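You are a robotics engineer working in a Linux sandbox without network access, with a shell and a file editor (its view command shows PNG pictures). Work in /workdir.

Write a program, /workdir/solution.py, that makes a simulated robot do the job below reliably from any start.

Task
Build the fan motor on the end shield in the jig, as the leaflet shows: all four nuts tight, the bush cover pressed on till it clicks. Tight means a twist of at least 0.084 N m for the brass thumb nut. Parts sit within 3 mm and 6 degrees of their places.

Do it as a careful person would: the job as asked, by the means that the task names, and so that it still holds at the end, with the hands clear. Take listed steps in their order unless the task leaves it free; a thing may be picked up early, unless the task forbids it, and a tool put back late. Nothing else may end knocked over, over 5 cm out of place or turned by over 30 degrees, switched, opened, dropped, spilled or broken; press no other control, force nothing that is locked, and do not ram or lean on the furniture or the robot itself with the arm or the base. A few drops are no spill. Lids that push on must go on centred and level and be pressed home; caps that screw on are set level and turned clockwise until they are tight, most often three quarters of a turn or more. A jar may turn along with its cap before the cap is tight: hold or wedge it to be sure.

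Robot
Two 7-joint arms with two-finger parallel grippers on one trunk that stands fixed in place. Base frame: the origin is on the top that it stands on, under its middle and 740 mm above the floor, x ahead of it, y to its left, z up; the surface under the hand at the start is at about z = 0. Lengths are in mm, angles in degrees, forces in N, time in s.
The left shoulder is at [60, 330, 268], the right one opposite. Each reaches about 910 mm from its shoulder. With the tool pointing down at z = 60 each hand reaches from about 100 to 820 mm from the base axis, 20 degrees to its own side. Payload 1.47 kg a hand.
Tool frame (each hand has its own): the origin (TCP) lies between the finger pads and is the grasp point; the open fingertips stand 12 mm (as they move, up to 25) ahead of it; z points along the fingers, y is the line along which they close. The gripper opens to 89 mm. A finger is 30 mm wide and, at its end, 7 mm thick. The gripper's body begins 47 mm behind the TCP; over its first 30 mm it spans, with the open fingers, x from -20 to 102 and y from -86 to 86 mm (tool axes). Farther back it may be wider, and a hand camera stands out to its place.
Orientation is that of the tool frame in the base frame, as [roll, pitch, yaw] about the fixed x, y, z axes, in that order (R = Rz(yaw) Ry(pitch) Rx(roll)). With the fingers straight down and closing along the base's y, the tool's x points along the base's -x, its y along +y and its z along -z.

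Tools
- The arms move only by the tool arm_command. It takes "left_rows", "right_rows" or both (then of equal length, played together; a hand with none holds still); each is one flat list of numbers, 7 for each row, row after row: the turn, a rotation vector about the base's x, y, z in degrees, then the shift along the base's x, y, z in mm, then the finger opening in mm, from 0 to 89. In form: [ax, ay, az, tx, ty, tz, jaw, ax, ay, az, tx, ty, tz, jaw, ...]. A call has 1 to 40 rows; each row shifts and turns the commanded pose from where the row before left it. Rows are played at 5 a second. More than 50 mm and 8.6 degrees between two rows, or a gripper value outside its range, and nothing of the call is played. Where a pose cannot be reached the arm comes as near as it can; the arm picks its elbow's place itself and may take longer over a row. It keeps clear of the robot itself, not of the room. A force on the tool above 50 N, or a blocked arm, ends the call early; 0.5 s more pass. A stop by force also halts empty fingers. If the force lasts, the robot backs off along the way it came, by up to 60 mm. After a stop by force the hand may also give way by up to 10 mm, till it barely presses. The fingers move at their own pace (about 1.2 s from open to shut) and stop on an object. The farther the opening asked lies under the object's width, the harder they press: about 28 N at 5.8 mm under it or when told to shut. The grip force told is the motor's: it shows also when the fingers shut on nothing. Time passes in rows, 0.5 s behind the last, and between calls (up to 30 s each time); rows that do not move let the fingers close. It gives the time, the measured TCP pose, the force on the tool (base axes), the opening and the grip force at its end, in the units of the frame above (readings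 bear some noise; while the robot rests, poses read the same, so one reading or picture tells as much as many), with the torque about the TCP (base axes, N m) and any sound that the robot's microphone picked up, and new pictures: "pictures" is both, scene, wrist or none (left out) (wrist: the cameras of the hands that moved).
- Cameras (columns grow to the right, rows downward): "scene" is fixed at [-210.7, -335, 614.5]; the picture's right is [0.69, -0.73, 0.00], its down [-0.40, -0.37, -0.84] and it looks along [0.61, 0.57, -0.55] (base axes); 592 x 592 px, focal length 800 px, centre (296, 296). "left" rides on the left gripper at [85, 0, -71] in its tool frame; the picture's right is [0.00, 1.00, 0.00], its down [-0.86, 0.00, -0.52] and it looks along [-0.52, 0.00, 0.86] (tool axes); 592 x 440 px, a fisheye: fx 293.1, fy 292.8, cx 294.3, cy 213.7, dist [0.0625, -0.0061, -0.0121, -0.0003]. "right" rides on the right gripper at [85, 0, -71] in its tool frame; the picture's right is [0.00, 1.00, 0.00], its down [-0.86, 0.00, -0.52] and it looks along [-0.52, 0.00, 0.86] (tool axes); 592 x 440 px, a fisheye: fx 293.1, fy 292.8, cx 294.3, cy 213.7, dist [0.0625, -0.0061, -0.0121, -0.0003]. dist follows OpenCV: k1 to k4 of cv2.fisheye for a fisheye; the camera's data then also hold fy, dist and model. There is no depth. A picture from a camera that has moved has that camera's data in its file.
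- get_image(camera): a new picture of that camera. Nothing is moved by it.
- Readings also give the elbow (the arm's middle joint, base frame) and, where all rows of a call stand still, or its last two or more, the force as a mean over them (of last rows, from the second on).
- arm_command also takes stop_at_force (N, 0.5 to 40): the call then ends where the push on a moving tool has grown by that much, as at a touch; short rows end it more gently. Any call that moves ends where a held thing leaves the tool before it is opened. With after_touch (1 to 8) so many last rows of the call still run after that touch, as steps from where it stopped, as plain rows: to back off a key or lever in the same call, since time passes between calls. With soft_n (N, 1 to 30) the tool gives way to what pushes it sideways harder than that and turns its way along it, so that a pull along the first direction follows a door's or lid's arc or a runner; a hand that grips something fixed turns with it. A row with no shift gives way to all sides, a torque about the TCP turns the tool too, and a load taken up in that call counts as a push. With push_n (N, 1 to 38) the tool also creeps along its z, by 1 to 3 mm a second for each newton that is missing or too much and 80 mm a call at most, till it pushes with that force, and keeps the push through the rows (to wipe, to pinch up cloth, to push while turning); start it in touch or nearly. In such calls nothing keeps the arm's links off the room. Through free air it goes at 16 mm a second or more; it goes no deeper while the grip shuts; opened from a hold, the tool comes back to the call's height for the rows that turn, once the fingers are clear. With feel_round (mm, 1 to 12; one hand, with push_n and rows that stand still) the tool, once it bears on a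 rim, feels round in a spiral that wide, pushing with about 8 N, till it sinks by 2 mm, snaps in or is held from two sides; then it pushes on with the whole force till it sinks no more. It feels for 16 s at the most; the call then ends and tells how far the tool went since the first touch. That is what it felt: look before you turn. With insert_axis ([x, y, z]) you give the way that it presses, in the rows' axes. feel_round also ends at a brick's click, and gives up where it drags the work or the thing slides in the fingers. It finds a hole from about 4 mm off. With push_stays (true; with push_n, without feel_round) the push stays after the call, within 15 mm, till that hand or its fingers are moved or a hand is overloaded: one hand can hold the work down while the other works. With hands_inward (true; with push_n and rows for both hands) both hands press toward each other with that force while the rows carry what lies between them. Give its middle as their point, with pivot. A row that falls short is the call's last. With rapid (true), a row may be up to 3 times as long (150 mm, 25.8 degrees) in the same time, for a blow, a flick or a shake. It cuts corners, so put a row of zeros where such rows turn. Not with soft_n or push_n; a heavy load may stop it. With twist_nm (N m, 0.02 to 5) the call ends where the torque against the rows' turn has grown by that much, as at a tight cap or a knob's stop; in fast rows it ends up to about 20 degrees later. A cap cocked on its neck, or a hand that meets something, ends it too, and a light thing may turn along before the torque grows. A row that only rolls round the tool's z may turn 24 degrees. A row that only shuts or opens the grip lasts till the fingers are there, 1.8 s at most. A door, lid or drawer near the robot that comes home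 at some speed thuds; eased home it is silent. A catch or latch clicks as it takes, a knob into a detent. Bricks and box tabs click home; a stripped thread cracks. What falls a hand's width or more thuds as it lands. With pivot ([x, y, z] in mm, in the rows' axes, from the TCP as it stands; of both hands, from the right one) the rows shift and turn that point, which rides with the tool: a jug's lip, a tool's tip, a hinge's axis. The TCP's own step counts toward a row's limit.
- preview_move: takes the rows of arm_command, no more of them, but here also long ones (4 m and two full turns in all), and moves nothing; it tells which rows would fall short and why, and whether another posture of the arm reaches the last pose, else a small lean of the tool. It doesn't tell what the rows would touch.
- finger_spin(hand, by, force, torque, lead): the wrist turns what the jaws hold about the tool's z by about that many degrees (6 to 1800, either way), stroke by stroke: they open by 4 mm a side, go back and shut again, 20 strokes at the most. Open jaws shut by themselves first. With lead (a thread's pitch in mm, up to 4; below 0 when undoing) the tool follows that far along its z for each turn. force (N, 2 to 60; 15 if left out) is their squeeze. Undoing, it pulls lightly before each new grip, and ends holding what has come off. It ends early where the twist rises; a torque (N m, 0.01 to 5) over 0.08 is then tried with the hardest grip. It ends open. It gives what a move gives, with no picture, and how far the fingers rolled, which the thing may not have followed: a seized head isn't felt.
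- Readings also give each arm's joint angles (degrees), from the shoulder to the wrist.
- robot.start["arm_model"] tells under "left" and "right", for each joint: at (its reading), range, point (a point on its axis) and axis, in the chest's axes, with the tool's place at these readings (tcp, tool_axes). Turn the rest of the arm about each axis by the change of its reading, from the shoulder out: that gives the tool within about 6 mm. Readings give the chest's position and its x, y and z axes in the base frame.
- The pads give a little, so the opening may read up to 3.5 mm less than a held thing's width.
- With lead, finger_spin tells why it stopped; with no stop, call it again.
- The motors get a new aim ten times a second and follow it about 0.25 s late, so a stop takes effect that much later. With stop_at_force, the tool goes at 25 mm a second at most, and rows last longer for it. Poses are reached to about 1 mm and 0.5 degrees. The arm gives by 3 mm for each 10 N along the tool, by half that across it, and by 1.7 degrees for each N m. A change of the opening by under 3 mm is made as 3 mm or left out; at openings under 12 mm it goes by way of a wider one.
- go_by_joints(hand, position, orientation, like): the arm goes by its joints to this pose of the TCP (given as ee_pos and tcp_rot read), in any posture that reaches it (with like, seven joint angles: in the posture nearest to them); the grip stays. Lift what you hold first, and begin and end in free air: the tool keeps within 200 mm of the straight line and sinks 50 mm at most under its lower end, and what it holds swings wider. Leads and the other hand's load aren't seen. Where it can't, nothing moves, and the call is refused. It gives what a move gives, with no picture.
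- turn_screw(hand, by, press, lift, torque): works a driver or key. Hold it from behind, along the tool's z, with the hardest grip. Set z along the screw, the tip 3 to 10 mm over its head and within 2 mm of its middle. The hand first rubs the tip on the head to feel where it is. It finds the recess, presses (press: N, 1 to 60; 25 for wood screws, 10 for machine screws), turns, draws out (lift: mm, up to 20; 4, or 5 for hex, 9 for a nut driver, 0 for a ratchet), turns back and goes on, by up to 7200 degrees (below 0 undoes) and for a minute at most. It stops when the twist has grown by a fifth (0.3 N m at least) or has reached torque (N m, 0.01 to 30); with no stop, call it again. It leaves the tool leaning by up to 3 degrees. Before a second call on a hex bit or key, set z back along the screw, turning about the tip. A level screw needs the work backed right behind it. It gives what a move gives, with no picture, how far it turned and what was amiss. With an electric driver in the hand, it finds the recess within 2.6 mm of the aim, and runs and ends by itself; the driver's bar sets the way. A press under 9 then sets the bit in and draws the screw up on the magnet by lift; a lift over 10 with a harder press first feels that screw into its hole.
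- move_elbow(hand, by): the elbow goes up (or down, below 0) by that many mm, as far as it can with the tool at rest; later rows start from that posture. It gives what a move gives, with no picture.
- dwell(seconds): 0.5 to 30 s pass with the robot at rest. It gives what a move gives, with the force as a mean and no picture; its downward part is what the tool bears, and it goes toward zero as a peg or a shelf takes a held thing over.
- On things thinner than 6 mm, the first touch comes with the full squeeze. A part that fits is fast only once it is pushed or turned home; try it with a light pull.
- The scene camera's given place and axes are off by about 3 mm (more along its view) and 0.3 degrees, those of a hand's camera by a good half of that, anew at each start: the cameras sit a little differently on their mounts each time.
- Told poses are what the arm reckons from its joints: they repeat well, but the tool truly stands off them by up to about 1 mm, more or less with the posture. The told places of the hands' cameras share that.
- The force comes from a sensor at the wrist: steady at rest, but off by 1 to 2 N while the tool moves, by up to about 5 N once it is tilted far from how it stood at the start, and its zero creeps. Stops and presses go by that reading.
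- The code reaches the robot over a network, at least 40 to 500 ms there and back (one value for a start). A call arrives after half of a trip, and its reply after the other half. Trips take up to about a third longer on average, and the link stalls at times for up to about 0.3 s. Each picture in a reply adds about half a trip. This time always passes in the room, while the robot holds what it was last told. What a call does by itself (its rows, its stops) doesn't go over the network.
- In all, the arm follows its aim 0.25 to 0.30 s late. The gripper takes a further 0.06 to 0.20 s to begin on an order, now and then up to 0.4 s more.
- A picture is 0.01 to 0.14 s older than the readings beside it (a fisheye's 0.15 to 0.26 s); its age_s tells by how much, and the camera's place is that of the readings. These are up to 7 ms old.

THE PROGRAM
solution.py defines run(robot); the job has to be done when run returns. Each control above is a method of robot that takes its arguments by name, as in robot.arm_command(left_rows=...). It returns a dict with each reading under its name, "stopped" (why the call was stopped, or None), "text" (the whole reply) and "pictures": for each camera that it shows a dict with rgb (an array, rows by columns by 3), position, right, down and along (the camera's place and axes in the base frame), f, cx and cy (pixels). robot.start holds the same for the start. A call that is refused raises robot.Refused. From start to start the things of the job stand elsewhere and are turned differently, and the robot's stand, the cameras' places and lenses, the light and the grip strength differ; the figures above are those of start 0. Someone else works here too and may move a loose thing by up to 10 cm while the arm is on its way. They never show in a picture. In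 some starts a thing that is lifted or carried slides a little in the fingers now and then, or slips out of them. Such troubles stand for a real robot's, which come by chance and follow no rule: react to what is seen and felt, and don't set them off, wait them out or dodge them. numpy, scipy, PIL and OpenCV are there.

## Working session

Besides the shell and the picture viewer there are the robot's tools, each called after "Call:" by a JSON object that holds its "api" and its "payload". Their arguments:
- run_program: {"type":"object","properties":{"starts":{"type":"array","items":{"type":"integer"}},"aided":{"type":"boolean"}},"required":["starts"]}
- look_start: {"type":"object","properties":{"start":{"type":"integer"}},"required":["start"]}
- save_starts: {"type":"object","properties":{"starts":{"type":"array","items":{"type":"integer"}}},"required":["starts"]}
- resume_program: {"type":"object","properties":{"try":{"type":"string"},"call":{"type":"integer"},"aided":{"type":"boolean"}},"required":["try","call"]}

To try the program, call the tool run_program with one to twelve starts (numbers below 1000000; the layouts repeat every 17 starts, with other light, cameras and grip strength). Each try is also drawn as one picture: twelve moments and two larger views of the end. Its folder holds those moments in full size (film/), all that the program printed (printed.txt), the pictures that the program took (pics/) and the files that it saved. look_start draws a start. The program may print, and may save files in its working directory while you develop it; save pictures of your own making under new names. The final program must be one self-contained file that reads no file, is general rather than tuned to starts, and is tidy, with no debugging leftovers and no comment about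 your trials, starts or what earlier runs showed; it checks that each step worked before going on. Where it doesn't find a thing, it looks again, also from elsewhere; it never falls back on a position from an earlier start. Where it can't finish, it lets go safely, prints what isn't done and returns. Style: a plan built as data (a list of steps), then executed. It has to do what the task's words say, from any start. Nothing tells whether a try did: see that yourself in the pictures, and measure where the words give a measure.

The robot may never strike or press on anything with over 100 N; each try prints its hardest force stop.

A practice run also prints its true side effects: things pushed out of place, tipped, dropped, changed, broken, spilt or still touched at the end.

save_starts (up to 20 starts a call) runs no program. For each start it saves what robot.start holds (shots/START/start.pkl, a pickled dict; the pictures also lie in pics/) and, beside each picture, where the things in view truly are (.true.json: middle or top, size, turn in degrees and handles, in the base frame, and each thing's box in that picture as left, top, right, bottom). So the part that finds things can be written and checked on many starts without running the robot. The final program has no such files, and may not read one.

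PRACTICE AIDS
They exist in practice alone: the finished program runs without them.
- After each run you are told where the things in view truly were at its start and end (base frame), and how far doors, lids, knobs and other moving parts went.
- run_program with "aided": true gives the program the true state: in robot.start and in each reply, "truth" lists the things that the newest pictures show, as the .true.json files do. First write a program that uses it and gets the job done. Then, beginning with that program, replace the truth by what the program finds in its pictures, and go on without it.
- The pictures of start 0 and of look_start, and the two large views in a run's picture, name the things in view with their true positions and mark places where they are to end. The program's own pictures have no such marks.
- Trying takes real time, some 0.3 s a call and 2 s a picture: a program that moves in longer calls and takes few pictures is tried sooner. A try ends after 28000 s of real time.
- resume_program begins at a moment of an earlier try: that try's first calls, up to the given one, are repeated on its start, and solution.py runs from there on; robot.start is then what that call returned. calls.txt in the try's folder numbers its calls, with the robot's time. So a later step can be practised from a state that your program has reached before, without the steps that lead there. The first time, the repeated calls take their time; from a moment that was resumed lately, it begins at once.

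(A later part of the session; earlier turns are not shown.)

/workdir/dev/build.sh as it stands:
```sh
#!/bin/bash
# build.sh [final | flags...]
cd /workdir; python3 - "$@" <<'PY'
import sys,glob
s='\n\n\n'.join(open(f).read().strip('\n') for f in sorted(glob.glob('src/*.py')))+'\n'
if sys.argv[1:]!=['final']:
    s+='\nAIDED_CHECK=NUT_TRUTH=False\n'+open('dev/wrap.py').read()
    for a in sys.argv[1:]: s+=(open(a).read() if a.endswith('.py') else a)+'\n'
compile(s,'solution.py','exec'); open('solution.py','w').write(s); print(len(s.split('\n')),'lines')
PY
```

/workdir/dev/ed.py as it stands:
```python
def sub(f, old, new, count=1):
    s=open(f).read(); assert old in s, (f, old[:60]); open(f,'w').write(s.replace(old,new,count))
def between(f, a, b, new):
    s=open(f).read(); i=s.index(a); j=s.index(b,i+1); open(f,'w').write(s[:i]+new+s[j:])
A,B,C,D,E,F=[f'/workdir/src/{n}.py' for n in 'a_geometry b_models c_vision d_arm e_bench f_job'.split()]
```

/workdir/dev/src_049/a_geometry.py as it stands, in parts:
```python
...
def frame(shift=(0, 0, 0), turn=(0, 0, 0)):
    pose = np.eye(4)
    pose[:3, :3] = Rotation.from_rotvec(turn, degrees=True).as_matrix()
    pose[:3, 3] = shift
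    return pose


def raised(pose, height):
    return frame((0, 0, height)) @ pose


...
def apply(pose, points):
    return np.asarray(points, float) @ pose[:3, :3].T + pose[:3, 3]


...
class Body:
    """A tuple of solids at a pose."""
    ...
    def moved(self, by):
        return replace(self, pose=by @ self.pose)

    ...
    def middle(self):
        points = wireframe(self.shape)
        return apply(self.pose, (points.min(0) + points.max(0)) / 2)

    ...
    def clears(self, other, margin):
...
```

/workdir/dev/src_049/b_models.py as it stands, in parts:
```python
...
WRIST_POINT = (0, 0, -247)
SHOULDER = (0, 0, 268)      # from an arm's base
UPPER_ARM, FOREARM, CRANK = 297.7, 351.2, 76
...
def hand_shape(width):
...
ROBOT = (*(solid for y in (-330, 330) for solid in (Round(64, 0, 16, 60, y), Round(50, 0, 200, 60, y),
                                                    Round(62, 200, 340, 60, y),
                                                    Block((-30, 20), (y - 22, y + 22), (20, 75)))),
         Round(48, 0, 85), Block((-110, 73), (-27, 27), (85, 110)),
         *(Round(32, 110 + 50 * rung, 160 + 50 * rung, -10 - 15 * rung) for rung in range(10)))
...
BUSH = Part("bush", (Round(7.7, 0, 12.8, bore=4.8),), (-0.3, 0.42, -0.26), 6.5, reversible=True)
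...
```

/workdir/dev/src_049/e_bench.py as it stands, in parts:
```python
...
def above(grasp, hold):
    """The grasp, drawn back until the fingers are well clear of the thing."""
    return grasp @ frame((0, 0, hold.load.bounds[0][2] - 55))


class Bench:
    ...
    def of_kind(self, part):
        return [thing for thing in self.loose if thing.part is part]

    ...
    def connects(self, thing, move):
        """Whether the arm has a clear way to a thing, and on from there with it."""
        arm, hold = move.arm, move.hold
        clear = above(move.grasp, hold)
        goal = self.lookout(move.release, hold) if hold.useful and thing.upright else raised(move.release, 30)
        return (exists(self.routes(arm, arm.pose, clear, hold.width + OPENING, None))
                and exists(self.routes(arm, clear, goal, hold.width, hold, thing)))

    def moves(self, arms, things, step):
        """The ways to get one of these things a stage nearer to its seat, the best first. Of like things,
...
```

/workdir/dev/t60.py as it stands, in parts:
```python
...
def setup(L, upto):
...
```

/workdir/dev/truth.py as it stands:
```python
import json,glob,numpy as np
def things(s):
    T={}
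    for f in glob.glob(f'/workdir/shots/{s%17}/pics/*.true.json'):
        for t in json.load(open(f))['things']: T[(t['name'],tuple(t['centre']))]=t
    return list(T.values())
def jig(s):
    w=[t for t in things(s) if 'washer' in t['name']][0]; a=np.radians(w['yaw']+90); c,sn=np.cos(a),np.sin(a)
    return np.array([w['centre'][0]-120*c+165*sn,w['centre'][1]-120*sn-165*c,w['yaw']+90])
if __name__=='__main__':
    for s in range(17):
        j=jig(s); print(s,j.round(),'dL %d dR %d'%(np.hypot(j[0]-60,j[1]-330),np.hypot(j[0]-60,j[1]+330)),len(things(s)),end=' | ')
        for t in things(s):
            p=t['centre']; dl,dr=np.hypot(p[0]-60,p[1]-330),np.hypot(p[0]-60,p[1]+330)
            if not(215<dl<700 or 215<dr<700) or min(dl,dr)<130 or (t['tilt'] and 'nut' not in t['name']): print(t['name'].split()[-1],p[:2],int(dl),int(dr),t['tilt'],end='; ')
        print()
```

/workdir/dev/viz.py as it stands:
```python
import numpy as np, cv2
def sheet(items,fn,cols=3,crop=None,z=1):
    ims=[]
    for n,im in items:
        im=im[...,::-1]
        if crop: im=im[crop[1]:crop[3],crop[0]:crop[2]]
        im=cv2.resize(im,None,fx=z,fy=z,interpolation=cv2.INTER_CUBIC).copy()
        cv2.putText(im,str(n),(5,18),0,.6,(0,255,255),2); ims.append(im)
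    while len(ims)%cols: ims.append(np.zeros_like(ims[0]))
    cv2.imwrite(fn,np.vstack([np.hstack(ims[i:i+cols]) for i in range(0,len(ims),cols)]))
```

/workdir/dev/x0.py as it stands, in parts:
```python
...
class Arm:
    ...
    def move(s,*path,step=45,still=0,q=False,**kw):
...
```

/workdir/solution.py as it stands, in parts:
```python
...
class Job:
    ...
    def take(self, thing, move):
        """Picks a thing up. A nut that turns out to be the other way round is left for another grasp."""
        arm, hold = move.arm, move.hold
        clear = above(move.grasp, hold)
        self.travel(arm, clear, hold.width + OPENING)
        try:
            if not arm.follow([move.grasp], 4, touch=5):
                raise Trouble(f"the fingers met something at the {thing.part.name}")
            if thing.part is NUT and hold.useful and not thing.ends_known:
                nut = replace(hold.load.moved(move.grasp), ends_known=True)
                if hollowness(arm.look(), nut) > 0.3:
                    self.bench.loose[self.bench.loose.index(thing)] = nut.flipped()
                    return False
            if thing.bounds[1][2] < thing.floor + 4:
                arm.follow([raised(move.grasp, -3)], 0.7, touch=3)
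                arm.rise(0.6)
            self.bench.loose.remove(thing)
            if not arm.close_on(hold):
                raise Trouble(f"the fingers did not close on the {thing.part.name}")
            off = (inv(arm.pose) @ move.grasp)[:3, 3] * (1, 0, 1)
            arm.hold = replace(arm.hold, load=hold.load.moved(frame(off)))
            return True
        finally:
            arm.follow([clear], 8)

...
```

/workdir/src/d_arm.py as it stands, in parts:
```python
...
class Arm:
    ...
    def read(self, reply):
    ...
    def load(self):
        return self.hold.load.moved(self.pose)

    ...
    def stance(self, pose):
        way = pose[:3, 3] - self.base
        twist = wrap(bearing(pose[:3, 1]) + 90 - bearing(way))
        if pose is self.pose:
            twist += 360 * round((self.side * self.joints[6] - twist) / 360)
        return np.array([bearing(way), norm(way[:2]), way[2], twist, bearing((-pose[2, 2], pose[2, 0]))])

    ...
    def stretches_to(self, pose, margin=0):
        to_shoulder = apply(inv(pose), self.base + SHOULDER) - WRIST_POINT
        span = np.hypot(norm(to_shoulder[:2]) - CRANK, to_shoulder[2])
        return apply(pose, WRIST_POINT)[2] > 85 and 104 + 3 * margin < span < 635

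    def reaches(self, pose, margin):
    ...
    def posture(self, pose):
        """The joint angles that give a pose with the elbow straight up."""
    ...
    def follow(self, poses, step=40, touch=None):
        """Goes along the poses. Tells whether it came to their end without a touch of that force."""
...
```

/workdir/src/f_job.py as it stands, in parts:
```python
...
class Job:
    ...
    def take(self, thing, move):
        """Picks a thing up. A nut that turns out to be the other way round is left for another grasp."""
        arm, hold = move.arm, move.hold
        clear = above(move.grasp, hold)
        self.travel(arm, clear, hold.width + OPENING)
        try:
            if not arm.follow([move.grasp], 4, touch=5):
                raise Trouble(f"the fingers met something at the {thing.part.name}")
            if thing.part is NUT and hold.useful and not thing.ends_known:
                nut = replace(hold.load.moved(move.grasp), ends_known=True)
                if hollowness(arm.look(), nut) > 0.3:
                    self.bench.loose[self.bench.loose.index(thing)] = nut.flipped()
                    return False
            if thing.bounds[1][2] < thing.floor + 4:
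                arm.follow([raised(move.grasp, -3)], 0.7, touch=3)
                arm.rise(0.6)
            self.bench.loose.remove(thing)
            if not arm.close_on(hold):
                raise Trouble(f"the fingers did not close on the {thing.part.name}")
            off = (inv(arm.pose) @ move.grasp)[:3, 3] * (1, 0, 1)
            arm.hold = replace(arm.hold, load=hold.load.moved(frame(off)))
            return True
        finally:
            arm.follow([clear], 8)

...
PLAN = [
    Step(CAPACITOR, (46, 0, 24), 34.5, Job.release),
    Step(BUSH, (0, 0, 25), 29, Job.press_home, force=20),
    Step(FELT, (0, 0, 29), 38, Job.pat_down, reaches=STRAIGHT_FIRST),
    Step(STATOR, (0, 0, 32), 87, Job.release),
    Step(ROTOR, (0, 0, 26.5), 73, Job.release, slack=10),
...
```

```bash
cd /workdir/dev; cat t67.py; cat t60.py; cat dry.py; diff -r ../src src_049
```

```text
import os,sys; part=int(sys.argv[1]); os.environ['LIB']='1'
exec(open('/workdir/dev/t60.py').read())
job,b,J=setup(3,1)
t0=min(b.of_kind(BUSH),key=lambda t:t.middle[0]); b.loose.remove(t0)
for dy in ((-3,0),(-1.5,1.5,3))[part]:
  row=[]
  for dx in (0,1,2,3,4,5):
    t=t0.moved(frame((dx,dy,0))); b.loose.append(t); seen={}; T=time.time()
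    for _,m in islice(b.moves([job.left],[t],PLAN[1]),16):
        k=(*m.arm.stance(m.grasp).round().astype(int).tolist(),)
        if not seen.get(k): seen[k]=b.connects(t,m)
    row.append(sum(seen.values())); b.loose.remove(t)
  print(dy,row,list(seen)[:2],'%.0fs'%(time.time()-T),flush=True)
import sys; sys.argv=sys.argv[:1]
exec(open('/workdir/dev/dry.py').read())
def setup(L, upto):
    r=Fake(); job=r.job=Job(r); j=TR.jig(L); J=frame((*j[:2],0),(0,0,j[2]))
    b=job.bench=Bench(job.arms,J,leaflet_true(L),[s.part for s in PLAN])
    b.loose+=[t.settled() for t in tthings(TR.things(L)) if not t.on_post]
    for st in PLAN[:upto]:
        b.loose.remove(b.of_kind(st.part)[0]); b.build(st)
    for a in job.arms:
        a.home=next(p for p in [a.pose_at(az*a.side,260,340) for az in range(60,-46,-15)] if b.admits(a,p,88,40)); job.park(a)
    return job,b,J
if __name__=='__main__' and not os.environ.get('LIB'):
  for L in (14,0,3,10):
    job,b,J=setup(L,6); b.loose.remove(b.of_kind(WASHER)[0])
    for p,fl in [((119,186),8),((150,181),0),((147,170),0),((155,165),0),((165,165),0),((93,165),0),((88,150),0),((120,118),0),((120,143),8)]:
        t=Thing(WASHER.shape,J@frame((*p,fl)),WASHER,floor=fl); b.loose.append(t); t0=time.time()
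        try:
            _,m=job.choose(job.arms,[t],PLAN[6]); hand=Body(hand_shape(round(m.hold.width)),m.grasp)
            o=f"{m.arm.name} useful {m.hold.useful} {m.arm.stance(m.grasp).round()} closed-clear {[k for k in (0,1,2) if hand.clears(Body(RACK[1:4],J),k)]}"
        except Trouble as e: o=f'!! {e} n={len(list(islice(b.moves(job.arms,[t],PLAN[6]),50)))}'
        b.loose.remove(t); print(L,p,o,'%.0fs'%(time.time()-t0),flush=True)
import sys; exec(open('/workdir/dev/T.py').read())
import kin; _m=pickle.load(open('/workdir/shots/0/start.pkl','rb'))['arm_model']; KIN={h:kin.Kin(_m[h]) for h in ('left','right')}
class Fake:
    Refused=OSError
    def __init__(s):
        s.P={'left':hand_pose((321,260,340),-15),'right':hand_pose((321,-260,340),15)}; s.w={'left':88,'right':88}; s.n=0; s.start=s.reply()
    def reply(s):
        o={'stopped':None,'text':''}
        for h,T in s.P.items():
            o[h+'_ee_pos']=T[:3,3]; o[h+'_tcp_rot']=Rotation.from_matrix(T[:3,:3]).as_euler('xyz',degrees=True); o[h+'_width']=s.w[h]; o[h+'_joint angles']=[0]*7; o[h+'_finger_force']=5; o[h+'_contact_force']=[0,0,0]; o[h+'_elbow']=np.array([60,330 if h=='left' else -330,500])
        return o
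    def arm_command(s,left_rows=None,right_rows=None,**k):
        h='left' if left_rows else 'right'; R=np.reshape(left_rows or right_rows,(-1,7)); assert len(R)<=40
        for r in R:
            assert norm(r[:3])<8.6 and norm(r[3:6])<50
            T=s.P[h].copy(); T[:3,:3]=frame(turn=r[:3])[:3,:3]@T[:3,:3]; T[:3,3]+=r[3:6]; s.P[h]=T; s.n+=1
        s.w[h]=max(R[-1,6],s.held); return s.reply()
    held=0; hops=0; worst=(0,); lim=np.zeros(7); j6=(180,0); gap=(99,)
    def go_by_joints(s,hand,position,orientation,like):
        T=frame(position,Rotation.from_euler('xyz',orientation,degrees=True).as_rotvec(degrees=True)); arm=s.job.arms[hand=='right']
        q0,q1=np.array(arm.posture(s.P[hand])),np.array(like); K=KIN[hand]; M=K.fk(q1)[0]
        if stride(M,T)>8: print('IK off',round(stride(M,T)),arm.stance(T).round(),q1.round())
        a,b=arm.stance(s.P[hand].copy()),arm.stance(T); A0=K.fk(q0)[0]
        for u in (.25,.5,.75):
            Q=K.fk(q0+(q1-q0)*u)[0]; N=arm.pose_at(*(a+(b-a)*u)); d=max(norm(apply(Q,p)-apply(N,p)) for p in [(0,0,25),(110,0,-80)])
            s.worst=max(s.worst,(round(d),a.round().tolist(),b.round().tolist()))
            for m in (0,3,6):
                if not s.job.bench.admits(arm,Q,arm.width,m) or arm.hold and not s.job.bench.is_clear([arm.hold.load.moved(Q)],m): s.gap=min(s.gap,(m,a.round().tolist(),b.round().tolist())); break
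        s.lim=np.maximum(s.lim,abs(q1)); s.j6=min(s.j6[0],q1[5]),max(s.j6[1],q1[5]); s.hops+=1; s.P[hand]=T; return s.reply()
    def preview_move(s,**k): return {'text':'ok'}
def dry(L):
    r=Fake(); job=r.job=Job(r); j=TR.jig(L); J=frame((*j[:2],0),(0,0,j[2]))
    b=job.bench=Bench(job.arms,J,leaflet_true(L),[s.part for s in PLAN])
    b.loose+=[t for t in tthings(TR.things(L)) if not t.on_post]
    b.loose=[t.settled() if not t.on_post else t for t in b.loose]
    if b.missing(): print('missing',[p.name for p in b.missing()])
    for a in job.arms:
        a.home=next(p for p in [a.pose_at(az*a.side,260,340) for az in range(60,-46,-15)] if b.admits(a,p,88,40)); job.park(a)
    out=[f'L{L} homes %d %d'%tuple(a.stance(a.home)[0] for a in job.arms)]
    Arm.look=lambda s:None; b.inspect=lambda v,t:t; job.check_load=lambda a:None
    global hollowness
    hollowness=lambda v,n: FLIP and n.lying
    take=job.take
    def tk(t,m):
        r.held=m.hold.width; ok=take(t,m); g=m.arm.stance(m.grasp); e=m.arm.stance(m.release)
        if ok and (V or not(m.hold.useful and (t.upright or t.part is NUT))): out.append(f"{t.part.name[:5]} {m.arm.name[0]} {'use' if m.hold.useful else 'SHIFT'} {g.round().astype(int).tolist()}>{e.round().astype(int).tolist()}")
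        return ok
    job.take=tk
    t0=time.process_time()
    for st in PLAN:
        try:
            if not any(t.part is st.part for t in b.loose): raise Trouble('none')
            m=job.fetch(st); a=m.arm
            job.travel(a,b.lookout(m.release,a.hold)); a.follow([raised(m.release,a.pose[2,3]-m.release[2,3]),m.release]); a.let_go(st.slack); b.build(st); job.withdraw(a)
        except Trouble as e:
            out.append(f'!! {st.part.name}: {e}'); b.build(st)
            for a in job.arms: a.hold=None; r.P[a.name]=a.home; a.read(r.reply())
    print(('\n   ' if V else ' | ').join(out),'| cpu %.0f rows %d hops %d'%(time.process_time()-t0,r.n,r.hops),*(['\n     dev',r.worst,'gap',r.gap,'lim',r.lim.round(),np.round(r.j6)] if os.environ.get('K') else []),flush=True)
V=int(os.environ.get('V',0)); FLIP=bool(int(os.environ.get('FLIP',0)))
for L in map(int,sys.argv[1:]): dry(L)
diff -r ../src/d_arm.py src_049/d_arm.py
52c52
<         leans = sorted(range(-40, 51, 5 if cramped else 10), key=abs)
---
>         leans = sorted(range(-40, 51, 10), key=abs)
diff -r ../src/f_job.py src_049/f_job.py
131c131
<         for thing, move in islice(self.bench.moves(arms, things, step), 600):
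---
>         for thing, move in islice(self.bench.moves(arms, things, step), 200):
```

```bash
cd /workdir/dev; cat > t68.py <<'E'
import os,sys; os.environ['LIB']='1'
exec(open('/workdir/dev/t60.py').read())
job,b,J=setup(3,1)
t0=min(b.of_kind(BUSH),key=lambda t:t.middle[0]); b.loose.remove(t0)
def span(arm,pose):
    ts = apply(inv(pose), arm.base + SHOULDER) - WRIST_POINT
    return np.hypot(norm(ts[:2]) - CRANK, ts[2])
for dx,dy in ((0,0),(2,0),(4,0),(2,2),(2,-2)):
    t=t0.moved(frame((dx,dy,0))); b.loose.append(t); seen={}; T=time.time()
    for _,m in islice(b.moves([job.left],[t],PLAN[1]),24):
        k=(*m.arm.stance(m.grasp).round().astype(int).tolist(),)
        if k not in seen:
            seen[k]=1
            cl=above(m.grasp,m.hold)
            print(dx,dy,k,'useful',m.hold.useful,'span',[round(span(m.arm,p)) for p in (m.grasp,cl,raised(cl,75))],'j',np.round(m.arm.posture(cl)).astype(int).tolist(),b.connects(t,m),flush=True)
    b.loose.remove(t)
E
time python3 t68.py; python3 - <<'E'
import pickle
m=pickle.load(open('/workdir/shots/0/start.pkl','rb'))['arm_model']['left']
for j in m['joints']: print(j['range'])
E
```

```text
0 0 (-41, 145, 33, 4, -10) useful False span [115, 133, 179] j [40, -49, 0, 181, 1, 58, 3] True
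0 0 (-42, 150, 33, 65, -15) useful False span [112, 130, 175] j [25, -49, 0, 182, 13, 58, 40] True
0 0 (-41, 152, 32, -131, 15) useful False span [127, 145, 187] j [27, -42, 0, 179, 10, 56, -151] True
0 0 (-42, 150, 33, -115, 15) useful False span [112, 130, 175] j [25, -49, 0, 182, 13, 58, -140] True
0 0 (-42, 149, 33, -130, 15) useful False span [123, 142, 185] j [28, -44, 0, 179, 10, 57, -150] True
2 0 (-42, 151, 33, 65, -15) useful False span [114, 131, 176] j [25, -48, 0, 181, 13, 57, 39] True
2 0 (-40, 153, 32, -132, 15) useful False span [129, 147, 188] j [27, -41, 0, 178, 10, 56, -152] True
2 0 (-42, 151, 33, -115, 15) useful False span [114, 131, 176] j [25, -48, 0, 181, 13, 57, -141] True
2 0 (-42, 150, 33, -130, 15) useful False span [125, 143, 186] j [28, -43, 0, 179, 10, 57, -151] True
4 0 (-40, 154, 32, -132, 10) useful False span [111, 127, 173] j [31, -50, 0, 182, 8, 56, -146] True
4 0 (-41, 151, 33, -131, 15) useful False span [127, 145, 187] j [28, -43, 0, 179, 10, 57, -151] True
2 2 (-41, 150, 33, 64, -15) useful False span [113, 131, 176] j [24, -48, 0, 181, 13, 58, 39] True
2 2 (-40, 152, 32, -132, 15) useful False span [128, 146, 188] j [27, -42, 0, 178, 10, 56, -152] True
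2 2 (-41, 150, 33, -116, 15) useful False span [113, 131, 176] j [24, -48, 0, 181, 13, 58, -141] True
2 2 (-41, 149, 33, -131, 15) useful False span [124, 143, 186] j [27, -44, 0, 179, 10, 57, -151] True
2 -2 (-41, 154, 32, -131, 10) useful False span [111, 127, 173] j [32, -50, 0, 182, 8, 56, -145] True
2 -2 (-41, 155, 32, -131, 15) useful False span [130, 148, 189] j [28, -41, 0, 178, 11, 56, -151] True
2 -2 (-42, 151, 33, -130, 15) useful False span [126, 144, 187] j [28, -43, 0, 179, 11, 57, -150] True
real	0m10.025s
user	0m10.093s
sys	0m0.052s
Traceback (most recent call last):
  File "<stdin>", line 3, in <module>
KeyError: 'joints'
```

```bash
cd /workdir/dev; cat ../src/b_models.py; cat > t68.py <<'E'
import os,sys; os.environ['LIB']='1'
exec(open('/workdir/dev/t60.py').read())
job,b,J=setup(3,1)
t0=min(b.of_kind(BUSH),key=lambda t:t.middle[0]); b.loose.remove(t0)
def span(arm,pose):
    ts = apply(inv(pose), arm.base + SHOULDER) - WRIST_POINT
    return np.hypot(norm(ts[:2]) - CRANK, ts[2])
R=Body(ROBOT,np.eye(4))
def gap(pose,w):
    h=Body(hand_shape(round(w)),pose)
    return max([k for k in range(0,60,2) if h.clears(R,k)] or [-1])
for dx,dy in ((-1,0),(0,0),(1,0),(2,0),(4,0),(2,2),(2,-2)):
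    t=t0.moved(frame((dx,dy,0))); b.loose.append(t); seen={}; T=time.time()
    for _,m in islice(b.moves([job.left],[t],PLAN[1]),24):
        k=(*m.arm.stance(m.grasp).round().astype(int).tolist(),)
        if k not in seen:
            seen[k]=1
            cl=above(m.grasp,m.hold)
            print(dx,dy,k,'span',[round(span(m.arm,p)) for p in (m.grasp,cl,raised(cl,75))],'gap',[gap(p,m.hold.width+12) for p in (m.grasp,cl,raised(cl,75))],'wrist',apply(m.grasp,WRIST_POINT).round(),flush=True)
    b.loose.remove(t)
E
time python3 t68.py
```

```text
# ---------------------------------------------------------------- the hand, the bench and the parts

CAMERA = frame((85, 0, -70.5), (0, -31.15, 0)) @ frame(turn=(0, 0, 90))
WRIST_POINT = (0, 0, -247)
SHOULDER = (0, 0, 268)      # from an arm's base
UPPER_ARM, FOREARM, CRANK = 297.7, 351.2, 76
STUDS = ((-23, -23), (-23, 23), (23, 23), (23, -23))


def reach_of_tips(width):
    """How far the fingertips stand ahead of the TCP."""
    return np.sqrt(55 ** 2 - (width / 2 - 9) ** 2) - 30.04


@lru_cache(maxsize=None)
def hand_shape(width):
    half, tip = width / 2, reach_of_tips(width)
    knuckle = max(60, half + 42)
    finger = [((-15, 15), (half, half + 7), (tip - 40, tip)),
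              ((-9, 9), (half, half + 13), (tip - 55, tip - 9)),
              ((-11, 11), (half, half + 26), (tip - 62, tip - 34)),
              ((-11, 11), (half, knuckle), (-80, tip - 50))]
    return (*(Block(x, side, z) for x, y, z in finger for side in (y, (-y[1], -y[0]))),
            Block((-21, 21), (-52, 52), (-80, -47)), Block((-38, 38), (-52, 52), (-165, -80)),
            Block((-55, -30), (-18, 18), (-123, -80)), Block((38, 112), (-17, 17), (-125, -78)),
            Round(50, -290, -165))


ROBOT = (*(solid for y in (-330, 330) for solid in (Round(64, 0, 16, 60, y), Round(50, 0, 200, 60, y),
                                                    Round(62, 200, 340, 60, y),
                                                    Block((-30, 20), (y - 22, y + 22), (20, 75)))),
         Round(48, 0, 85), Block((-110, 73), (-27, 27), (85, 110)),
         *(Round(32, 110 + 50 * rung, 160 + 50 * rung, -10 - 15 * rung) for rung in range(10)))
JIG = (Block((-54.4, 74.4), (-69.4, 69.4), (0, 20)), Block((-41.6, 41.6), (-41.6, 41.6), (20, 28)),
       *(Round(3.5, 20, 20.5, x, y) for x in (-45, 65) for y in (-60, 60)))
REAR_SHIELD = (Block((35.3, 56.7), (-21.3, 21.3), (24, 34.5)), Round(11.4, 24, 29, bore=8.7),
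               *(Round(5, 24, 40.7, x, y) for x, y in STUDS), *(Round(2, 40.7, 95, x, y) for x, y in STUDS))
SHAFT_TIP = (Round(3.8, 100, 124.1), Round(2.6, 125.5, 125.5), Round(2.8, 125.5, 125.5))
LONG_END = (Round(3.8, 55, 98.5),)
RACK = (Block((104, 136), (130, 306), (0, 8)), Round(7, 8, 11, 120, 165), Round(5, 11, 25, 120, 165),
        *(solid for y in (220, 275) for solid in (Round(11.5, 8, 11, 120, y), Round(9, 11, 28, 120, y))),
        Block((-2, 42), (238, 282), (0, 14)))
WALLS = (Block((435, 600), (-900, 900), (0, 900)), Block((-500, 600), (615, 800), (0, 900)),
         Block((-500, 600), (-1000, -860), (0, 900)), Block((150, 435), (-900, -650), (0, 130)))
BEYOND_BENCH = (Block((-900, -365), (-1200, 1200), (-5, 1)),)
LEAFLET = tuple(Block((10 * rung - 4, 196), (-211, 211), (20 * rung, 20 * rung + 20)) for rung in range(14))


@dataclass(frozen=True, eq=False)
class Part:
    name: str
    shape: tuple            # standing the right way up, with the middle of its foot at the origin
    tone: tuple             # against that of the bench mat
    grip: float             # the height of the fingertips over its foot
    symmetry: int = 0       # the least turn about z that leaves it the same; 0 if it is round
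    reversible: bool = False

    @property
    def height(self):
        return max(wireframe(self.shape)[:, 2])

    @lru_cache(maxsize=None)
    def resting(self, floor=0):
        """For each side that it may rest on, the ways in which it may be turned."""
        standing, lying = range(0, self.symmetry or 1, 15), range(0, 360, 10 if self.height > 50 else 20)
        sides = [((0, 0, 0), standing), ((0, 90, 0), lying)]
        if self is CAPACITOR:
            sides.append(((90, 0, 0), lying))
        if self is FRONT_SHIELD:
            sides.append(((0, 180, 0), standing))
        return [[Thing(self.shape, frame(turn=(0, 0, yaw)) @ frame(turn=tip), self).settled(floor) for yaw in yaws]
                for tip, yaws in sides]


@dataclass(frozen=True, eq=False)
class Thing(Body):
    part: Part
    ends_known: bool = False
    floor: float = 0        # the height of the bench or the ledge under it

    @property
    def upright(self):
        return self.pose[2, 2] > 0.7

    @property
    def lying(self):
        return abs(self.pose[2, 2]) <= 0.7

    @property
    def on_post(self):
        return self.upright and self.pose[2, 3] > self.floor + 10

    def flipped(self):
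        """The thing with its ends swapped."""
        middle = apply(self.pose, wireframe(self.shape[:1]).mean(0) * (0, 0, 1))
        return self.moved(frame(middle, (0, 0, 180) if self.lying else 180 * self.pose[:3, 0]) @ frame(-middle))

    def twins(self):
        """The thing in each pose that looks the same."""
        if not self.lying:
            return [replace(self, pose=self.pose @ frame(turn=(0, 0, yaw)))
                    for yaw in range(0, 360, self.part.symmetry or 15)]
        either_way = self.part.reversible or self.part is NUT and not self.ends_known
        return [self, self.flipped()] if either_way else [self]

    def settled(self, floor=0):
        """The thing as it comes to rest at that height."""
        axis = self.pose[:3, 2]
        normal = np.cross(axis, unit(axis * ((1, 1, 0) if self.lying else (0, 0, 1))))
        turn = unit(normal) * np.degrees(np.arcsin(norm(normal)))
        thing = self.moved(frame(self.middle, turn) @ frame(-self.middle))
        return replace(thing, pose=raised(thing.pose, floor - thing.bounds[0][2]), floor=floor)


CAPACITOR = Part("capacitor", (Block((-7.5, 7.5), (-17.8, 17.8), (0, 26.5)),
                               *(Block((-0.4, 0.4), (y - 2.4, y + 2.4), (26.5, 31)) for y in (-10, 10))),
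                 (-0.55, 0.18, 0.09), 15, 180)
BUSH = Part("bush", (Round(7.7, 0, 12.8, bore=4.8),), (-0.3, 0.42, -0.26), 6.5, reversible=True)
FELT = Part("felt ring", (Round(13.4, 0, 5.9, bore=8.8),), (0.4, 0.27, -0.05), -0.5, reversible=True)
STATOR = Part("stator", (Block((-29, 29), (-29, 29), (8.2, 32.2)), Round(24.5, 0, 40.7, bore=19.6),
                         *(Round(2.65, 32.2, 32.2, x, y) for x, y in STUDS)), (-0.45, 0.43, -0.04), 14, 90)
ROTOR = Part("rotor", (Round(15.2, 13.7, 37.6), Round(3.8, 0, 98.5)), (0, 0.17, 0.13), 80)
SPACER = Part("spacer", (Round(7.3, 0, 11.9, bore=4.6),), (-0.3, -0.08, 0.38), 3, reversible=True)
WASHER = Part("washer", (Round(10.5, 0, 3, bore=4.7),), (-0.1, 0.6, -0.05), -1, reversible=True)
FRONT_SHIELD = Part("front shield", (Block((-29, 29), (-29, 29), (17, 20.3)), Round(11.2, 20.3, 25, bore=9.2),
                                     *(Round(5, 0, 17, x, y) for x, y in STUDS),
                                     *(Round(2.4, 20.3, 20.3, x, y) for x, y in STUDS)), (0.38, 0.19, 0.13), 13, 90)
NUT = Part("nut", (Round(6.3, 0, 17),), (-0.1, 0.3, -0.42), 7)
COVER = Part("cover", (Round(17, 0, 16.4, bore=5.1),), (-0.5, 0.18, 0.12), 8)
COLLAR = Part("collar", (Round(9, 0, 15.9, bore=4.5),), (0.48, 0.2, 0.09), 4, reversible=True)
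TOP_ENDS = {ROTOR: LONG_END, CAPACITOR: CAPACITOR.shape[1:]}      # these tell which way round a part lies
RINGS_ON_POSTS = ((WASHER, (120, 165, 20)), (FELT, (120, 220, 20)), (FELT, (120, 275, 20)))
-1 0 (-41, 144, 33, 4, -10) span [114, 132, 179] gap [52, 54, 48] wrist [203. 209. 276.]
-1 0 (-40, 153, 31, -132, 10) span [111, 127, 172] gap [44, 36, 34] wrist [220. 237. 274.]
-1 0 (-41, 151, 32, 64, -15) span [115, 132, 176] gap [46, 46, 40] wrist [233. 256. 271.]
-1 0 (-43, 149, 33, 66, -15) span [111, 129, 174] gap [44, 44, 38] wrist [228. 254. 272.]
-1 0 (-41, 151, 32, -116, 15) span [115, 132, 176] gap [46, 46, 40] wrist [233. 256. 271.]
0 0 (-41, 145, 33, 4, -10) span [115, 133, 179] gap [54, 54, 48] wrist [204. 209. 276.]
0 0 (-42, 150, 33, 65, -15) span [112, 130, 175] gap [44, 44, 38] wrist [229. 254. 272.]
0 0 (-41, 152, 32, -131, 15) span [127, 145, 187] gap [42, 38, 36] wrist [239. 240. 271.]
0 0 (-42, 150, 33, -115, 15) span [112, 130, 175] gap [44, 44, 38] wrist [229. 254. 272.]
0 0 (-42, 149, 33, -130, 15) span [123, 142, 185] gap [40, 36, 36] wrist [233. 239. 272.]
1 0 (-41, 146, 33, 4, -10) span [116, 134, 180] gap [54, 56, 48] wrist [205. 209. 276.]
1 0 (-42, 150, 33, 65, -15) span [113, 131, 175] gap [46, 46, 38] wrist [230. 254. 272.]
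1 0 (-40, 153, 32, -132, 15) span [128, 146, 188] gap [42, 38, 36] wrist [240. 240. 271.]
1 0 (-42, 150, 33, -115, 15) span [113, 131, 175] gap [46, 46, 38] wrist [230. 254. 272.]
1 0 (-42, 149, 33, -130, 15) span [124, 142, 185] gap [40, 38, 36] wrist [234. 239. 272.]
2 0 (-42, 151, 33, 65, -15) span [114, 131, 176] gap [46, 46, 40] wrist [231. 254. 272.]
2 0 (-40, 153, 32, -132, 15) span [129, 147, 188] gap [42, 40, 38] wrist [241. 240. 271.]
2 0 (-42, 151, 33, -115, 15) span [114, 131, 176] gap [46, 46, 40] wrist [231. 254. 272.]
2 0 (-42, 150, 33, -130, 15) span [125, 143, 186] gap [40, 38, 36] wrist [235. 239. 272.]
4 0 (-40, 154, 32, -132, 10) span [111, 127, 173] gap [44, 36, 36] wrist [220. 237. 275.]
4 0 (-41, 151, 33, -131, 15) span [127, 145, 187] gap [40, 38, 36] wrist [237. 239. 272.]
2 2 (-41, 150, 33, 64, -15) span [113, 131, 176] gap [44, 46, 38] wrist [231. 256. 272.]
2 2 (-40, 152, 32, -132, 15) span [128, 146, 188] gap [40, 38, 36] wrist [241. 242. 271.]
2 2 (-41, 150, 33, -116, 15) span [113, 131, 176] gap [44, 46, 38] wrist [231. 256. 272.]
2 2 (-41, 149, 33, -131, 15) span [124, 143, 186] gap [38, 36, 34] wrist [235. 241. 272.]
2 -2 (-41, 154, 32, -131, 10) span [111, 127, 173] gap [44, 38, 36] wrist [218. 235. 275.]
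2 -2 (-41, 155, 32, -131, 15) span [130, 148, 189] gap [44, 40, 40] wrist [241. 238. 271.]
2 -2 (-42, 151, 33, -130, 15) span [126, 144, 187] gap [42, 40, 38] wrist [235. 237. 272.]
real	0m13.079s
user	0m13.232s
sys	0m0.044s
```

```bash
cd /workdir/dev; cat T.py | head -20; (V=1 python3 dry.py 0 1 2 3 4 5 6 7 8 > /tmp/dryA0.txt 2>&1 & V=1 python3 dry.py 9 10 11 12 13 14 15 16 > /tmp/dryA1.txt 2>&1; wait); grep -c . /tmp/dryA0.txt /tmp/dryA1.txt; grep '!!' /tmp/dryA*.txt
```

```text
import sys,pickle,glob,os,time; sys.path.insert(0,'/workdir/dev')
for f in sorted(glob.glob('/workdir/src/*.py')): exec(compile(open(f).read(),f,'exec'))
from viz import sheet
import truth as TR
np.set_printoptions(precision=2,suppress=True,linewidth=200)
NAMES={'bronze bush':BUSH,'wound stator':STATOR,'cage rotor':ROTOR,'blue spacer':SPACER,'front end shield':FRONT_SHIELD,'white shaft collar':COLLAR,'box capacitor':CAPACITOR,'brass thumb nut':NUT,'black bush cover':COVER,'felt oil ring':FELT,'red fibre washer':WASHER}
def true_pose(t):
    p=NAMES[t['name']]; h=t['size'][2]
    if t['tilt']>45: return frame(t['centre'],(0,0,t['yaw']+((90 if t['centre'][:2]==[404,268] else -90) if p is ROTOR else 0)))@frame(turn=(0,-90,0))@frame((0,0,-h/2))
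    return frame((*t['centre'][:2],t['foot_top_z'][0]),(0,0,t['yaw']+(90 if p is CAPACITOR else 0)))
def sets():
    for d in sorted(glob.glob('/workdir/runs/01[03]_start*')): yield int(d.split('start')[1]),pickle.load(open(d+'/P.pkl','rb'))
def mk(c,mount=None): return View(c,c['tool'],c['w'],CAMERA if mount is None else mount)
def overlay(v,bodies,size=300,pad=10,col=((0,255,255),(255,0,255)),blockers=()):
    uv=[v.project(p[v.shows(p,blockers)]) for p in (b.outline(v.eye)[0] for b in bodies)]; a=np.vstack(uv)
    if not len(a): return np.zeros((size,size,3),np.uint8)
    lo,hi=a.min(0)-pad,a.max(0)+pad; c=(lo+hi)/2; h=max(hi-lo)/2; k=size/(2*h); A=np.array([[k,0,-k*(c[0]-h)],[0,k,-k*(c[1]-h)]])
    im=cv2.warpAffine(v.rgb,A,(size,size),flags=cv2.INTER_CUBIC); im=(255*(np.clip(im,0,255)/255.)**.7).astype(np.uint8)
    for i,u in enumerate(uv):
        for p in u: cv2.circle(im,tuple(np.round((A@[*p,1])*16).astype(int)),10,col[i%len(col)],-1,cv2.LINE_AA,4)
/tmp/dryA0.txt:210
/tmp/dryA1.txt:187
```

```bash
cd /workdir/dev; cp -r ../src src_050; python3 - <<'E'
exec(open('/workdir/dev/ed.py').read())
sub(D,"""        return apply(pose, WRIST_POINT)[2] > 85 and 104 + 3 * margin < span < 635
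""","""        return apply(pose, WRIST_POINT)[2] > 85 and np.interp(margin, (0, 2, 10, 14), (104, 120, 134, 146)) < span < 635
""")
sub(F,"""            if not arm.follow([move.grasp], 4, touch=5):
                raise""","""            if not arm.follow([move.grasp], 4, touch=5):
                if not hold.useful:
                    arm.barred.append(move.grasp)
                raise""")
E
awk 'length>120' ../src/*.py; (V=1 python3 dry.py 0 1 2 3 4 5 6 7 8 > /tmp/dryB0.txt 2>&1 & V=1 python3 dry.py 9 10 11 12 13 14 15 16 > /tmp/dryB1.txt 2>&1; wait); grep '!!' /tmp/dryB*.txt; for i in 0 1; do diff <(sed 's/| cpu.*//' /tmp/dryA$i.txt) <(sed 's/| cpu.*//' /tmp/dryB$i.txt); done; (python3 t67.py 0 & python3 t67.py 1; wait)
```

```text
19c19,20
<    bush l use [35, 192, 31, -3, 0]>[-15, 249, 116, 15, 0]
---
>    bush l SHIFT [35, 195, 31, -3, -10]>[54, 283, 31, 0, -10]
>    bush l use [54, 280, 31, 0, 0]>[-15, 249, 116, 15, 0]
72,73c73
<    bush l SHIFT [-41, 145, 33, 4, -10]>[-58, 273, 33, 0, -10]
<    bush l use [-58, 280, 31, 0, 0]>[-31, 223, 56, 31, 0]
---
>    bush r use [78, 573, 31, -70, 0]>[71, 576, 56, 19, 0]
123c123
<    stato l use [0, 195, 35, 17, 0]>[-28, 304, 67, -17, 0]
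---
>    stato r use [74, 687, 35, -57, 0]>[63, 583, 67, 72, 0]
34c34,35
<    space l use [-60, 192, 28, 3, 0]>[-49, 288, 93, -41, 0]
---
>    space r SHIFT [79, 504, 29, -76, -10]>[78, 400, 29, -90, -10]
>    space r use [78, 400, 28, 0, 0]>[67, 483, 93, 23, 0]
101c102,103
<    rotor l use [6, 158, 105, 3, 0]>[-59, 369, 131, -31, 0]
---
>    rotor l SHIFT [6, 161, 104, 3, -10]>[14, 283, 104, 0, -10]
>    rotor l use [14, 280, 105, 0, 0]>[-59, 369, 131, -31, 0]
145c147,148
<    felt  l use [33, 371, 44, -3, 0]>[-5, 191, 53, 5, 0]
---
>    felt  l SHIFT [33, 371, 44, -3, 0]>[-10, 320, 26, 0, 0]
>    felt  r use [62, 682, 27, 3, 0]>[74, 671, 56, 16, 0]
-1.5 [3, 2, 2, 2, 1, 1] [(-41, 153, 33, -131, 15)] 2s
-3 [3, 2, 2, 2, 1, 1] [(-42, 154, 33, -130, 15)] 2s
1.5 [3, 2, 2, 1, 1, 1] [(-40, 151, 33, -132, 15)] 2s
0 [3, 2, 2, 2, 1, 1] [(-41, 152, 33, -131, 15)] 2s
3 [3, 2, 2, 1, 1, 1] [(-40, 150, 33, -132, 15)] 2s
```

```bash
cd /workdir/dev; sed -n 70,96p /tmp/dryA0.txt; sed -n 70,96p /tmp/dryB0.txt
```

```text
L3 homes 59 -45
   capac r use [62, 411, 40, -31, 0]>[67, 593, 64, 23, 0]
   bush l SHIFT [-41, 145, 33, 4, -10]>[-58, 273, 33, 0, -10]
   bush l use [-58, 280, 31, 0, 0]>[-31, 223, 56, 31, 0]
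   felt  l use [19, 327, 44, 11, 0]>[-31, 223, 53, 31, 0]
   stato l use [26, 449, 35, 29, 0]>[-31, 223, 67, 31, 0]
   rotor l use [30, 288, 105, -6, 0]>[-31, 223, 131, 31, 0]
   space l use [-16, 370, 28, -38, 0]>[-31, 223, 93, 31, 0]
   washe l use [9, 314, 44, 6, 0]>[-31, 223, 101, 31, 0]
   front l SHIFT [15, 187, 34, -40, -10]>[62, 283, 34, 0, -10]
   front l use [62, 280, 34, 0, 0]>[-31, 223, 98, 31, 0]
   nut l use [-44, 351, 27, 52, 0]>[-52, 400, 28, 92, 68]
   nut l use [-50, 400, 32, 0, 0]>[-40, 217, 116, 40, 0]
   nut l SHIFT [-75, 150, 31, 22, -20]>[-76, 284, 31, 47, -20]
   nut l use [-4, 333, 27, -90, 0]>[24, 440, 28, -92, 68]
   nut l use [22, 440, 32, 0, 0]>[-24, 232, 116, 24, 0]
   nut r use [79, 401, 27, -18, 0]>[69, 394, 28, 61, 68]
   nut l use [-64, 312, 32, -1, 0]>[-29, 191, 116, 29, 0]
   nut l use [-40, 426, 27, -57, 0]>[-33, 394, 28, -61, 68]
   nut l use [-34, 402, 32, 0, 0]>[-33, 254, 116, 33, 0]
   bush l use [-26, 397, 31, -31, 0]>[-31, 223, 116, 31, 0]
   felt  l use [27, 348, 44, 3, 0]>[-31, 223, 113, 31, 0]
   cover l use [-51, 533, 32, -6, 0]>[-31, 223, 116, 31, 0]
   colla l use [-51, 320, 29, -5, 0]>[-31, 223, 130, 31, 0] | cpu 10 rows 931 hops 119
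L4 homes 59 14
   capac l use [-61, 289, 40, 63, 0]>[-30, 348, 64, 75, 0]
   bush l use [-48, 222, 31, 27, 0]>[-28, 304, 56, -17, 0]
   colla l use [-66, 436, 29, -6, 0]>[-48, 358, 130, -42, 0] | cpu 10 rows 941 hops 122
L3 homes 59 -45
   capac r use [62, 411, 40, -31, 0]>[67, 593, 64, 23, 0]
   bush r use [78, 573, 31, -70, 0]>[71, 576, 56, 19, 0]
   felt  l use [19, 327, 44, 11, 0]>[-31, 223, 53, 31, 0]
   stato l use [26, 449, 35, 29, 0]>[-31, 223, 67, 31, 0]
   rotor l use [30, 288, 105, -6, 0]>[-31, 223, 131, 31, 0]
   space l use [-16, 370, 28, -38, 0]>[-31, 223, 93, 31, 0]
   washe l use [9, 314, 44, 6, 0]>[-31, 223, 101, 31, 0]
   front l SHIFT [15, 187, 34, -40, -10]>[62, 283, 34, 0, -10]
   front l use [62, 280, 34, 0, 0]>[-31, 223, 98, 31, 0]
   nut l use [-44, 351, 27, 52, 0]>[-52, 400, 28, 92, 68]
   nut l use [-50, 400, 32, 0, 0]>[-40, 217, 116, 40, 0]
   nut l SHIFT [-75, 150, 31, 22, -20]>[-76, 284, 31, 47, -20]
   nut l use [-4, 333, 27, -90, 0]>[24, 440, 28, -92, 68]
   nut l use [22, 440, 32, 0, 0]>[-24, 232, 116, 24, 0]
   nut r use [79, 401, 27, -18, 0]>[69, 394, 28, 61, 68]
   nut l use [-64, 312, 32, -1, 0]>[-29, 191, 116, 29, 0]
   nut l use [-40, 426, 27, -57, 0]>[-33, 394, 28, -61, 68]
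   nut l use [-34, 402, 32, 0, 0]>[-33, 254, 116, 33, 0]
   bush l use [-26, 397, 31, -31, 0]>[-31, 223, 116, 31, 0]
   felt  l use [27, 348, 44, 3, 0]>[-31, 223, 113, 31, 0]
   cover l use [-51, 533, 32, -6, 0]>[-31, 223, 116, 31, 0]
   colla l use [-51, 320, 29, -5, 0]>[-31, 223, 130, 31, 0] | cpu 11 rows 876 hops 118
L4 homes 59 14
   capac l use [-61, 289, 40, 63, 0]>[-30, 348, 64, 75, 0]
   bush l use [-48, 222, 31, 27, 0]>[-28, 304, 56, -17, 0]
```

```bash
cd /workdir/dev; cp src_050/d_arm.py ../src/d_arm.py; python3 - <<'E'
exec(open('/workdir/dev/ed.py').read())
sub(F,'''        """Picks a thing up. A nut that turns out to be the other way round is left for another grasp."""''',
'''        """Picks a thing up. A nut that turns out to be the other way round is left for another grasp, and so is
        a thing to be shifted that the fingers do not get down to."""''')
E
diff -r ../src src_049; cd ..; dev/build.sh final; awk 'length>120' solution.py; python3 -m pyflakes solution.py; cp solution.py dev/solution_051.py; cp -r src dev/src_051
```

```text
diff -r ../src/d_arm.py src_049/d_arm.py
52c52
<         leans = sorted(range(-40, 51, 5 if cramped else 10), key=abs)
---
>         leans = sorted(range(-40, 51, 10), key=abs)
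diff -r ../src/f_job.py src_049/f_job.py
131c131
<         for thing, move in islice(self.bench.moves(arms, things, step), 600):
---
>         for thing, move in islice(self.bench.moves(arms, things, step), 200):
168,169c168
<         """Picks a thing up. A nut that turns out to be the other way round is left for another grasp, and so is
<         a thing to be shifted that the fingers do not get down to."""
---
>         """Picks a thing up. A nut that turns out to be the other way round is left for another grasp."""
175,176d173
<                 if not hold.useful:
<                     arm.barred.append(move.grasp)
1703 lines
python3.13: No module named pyflakes
```

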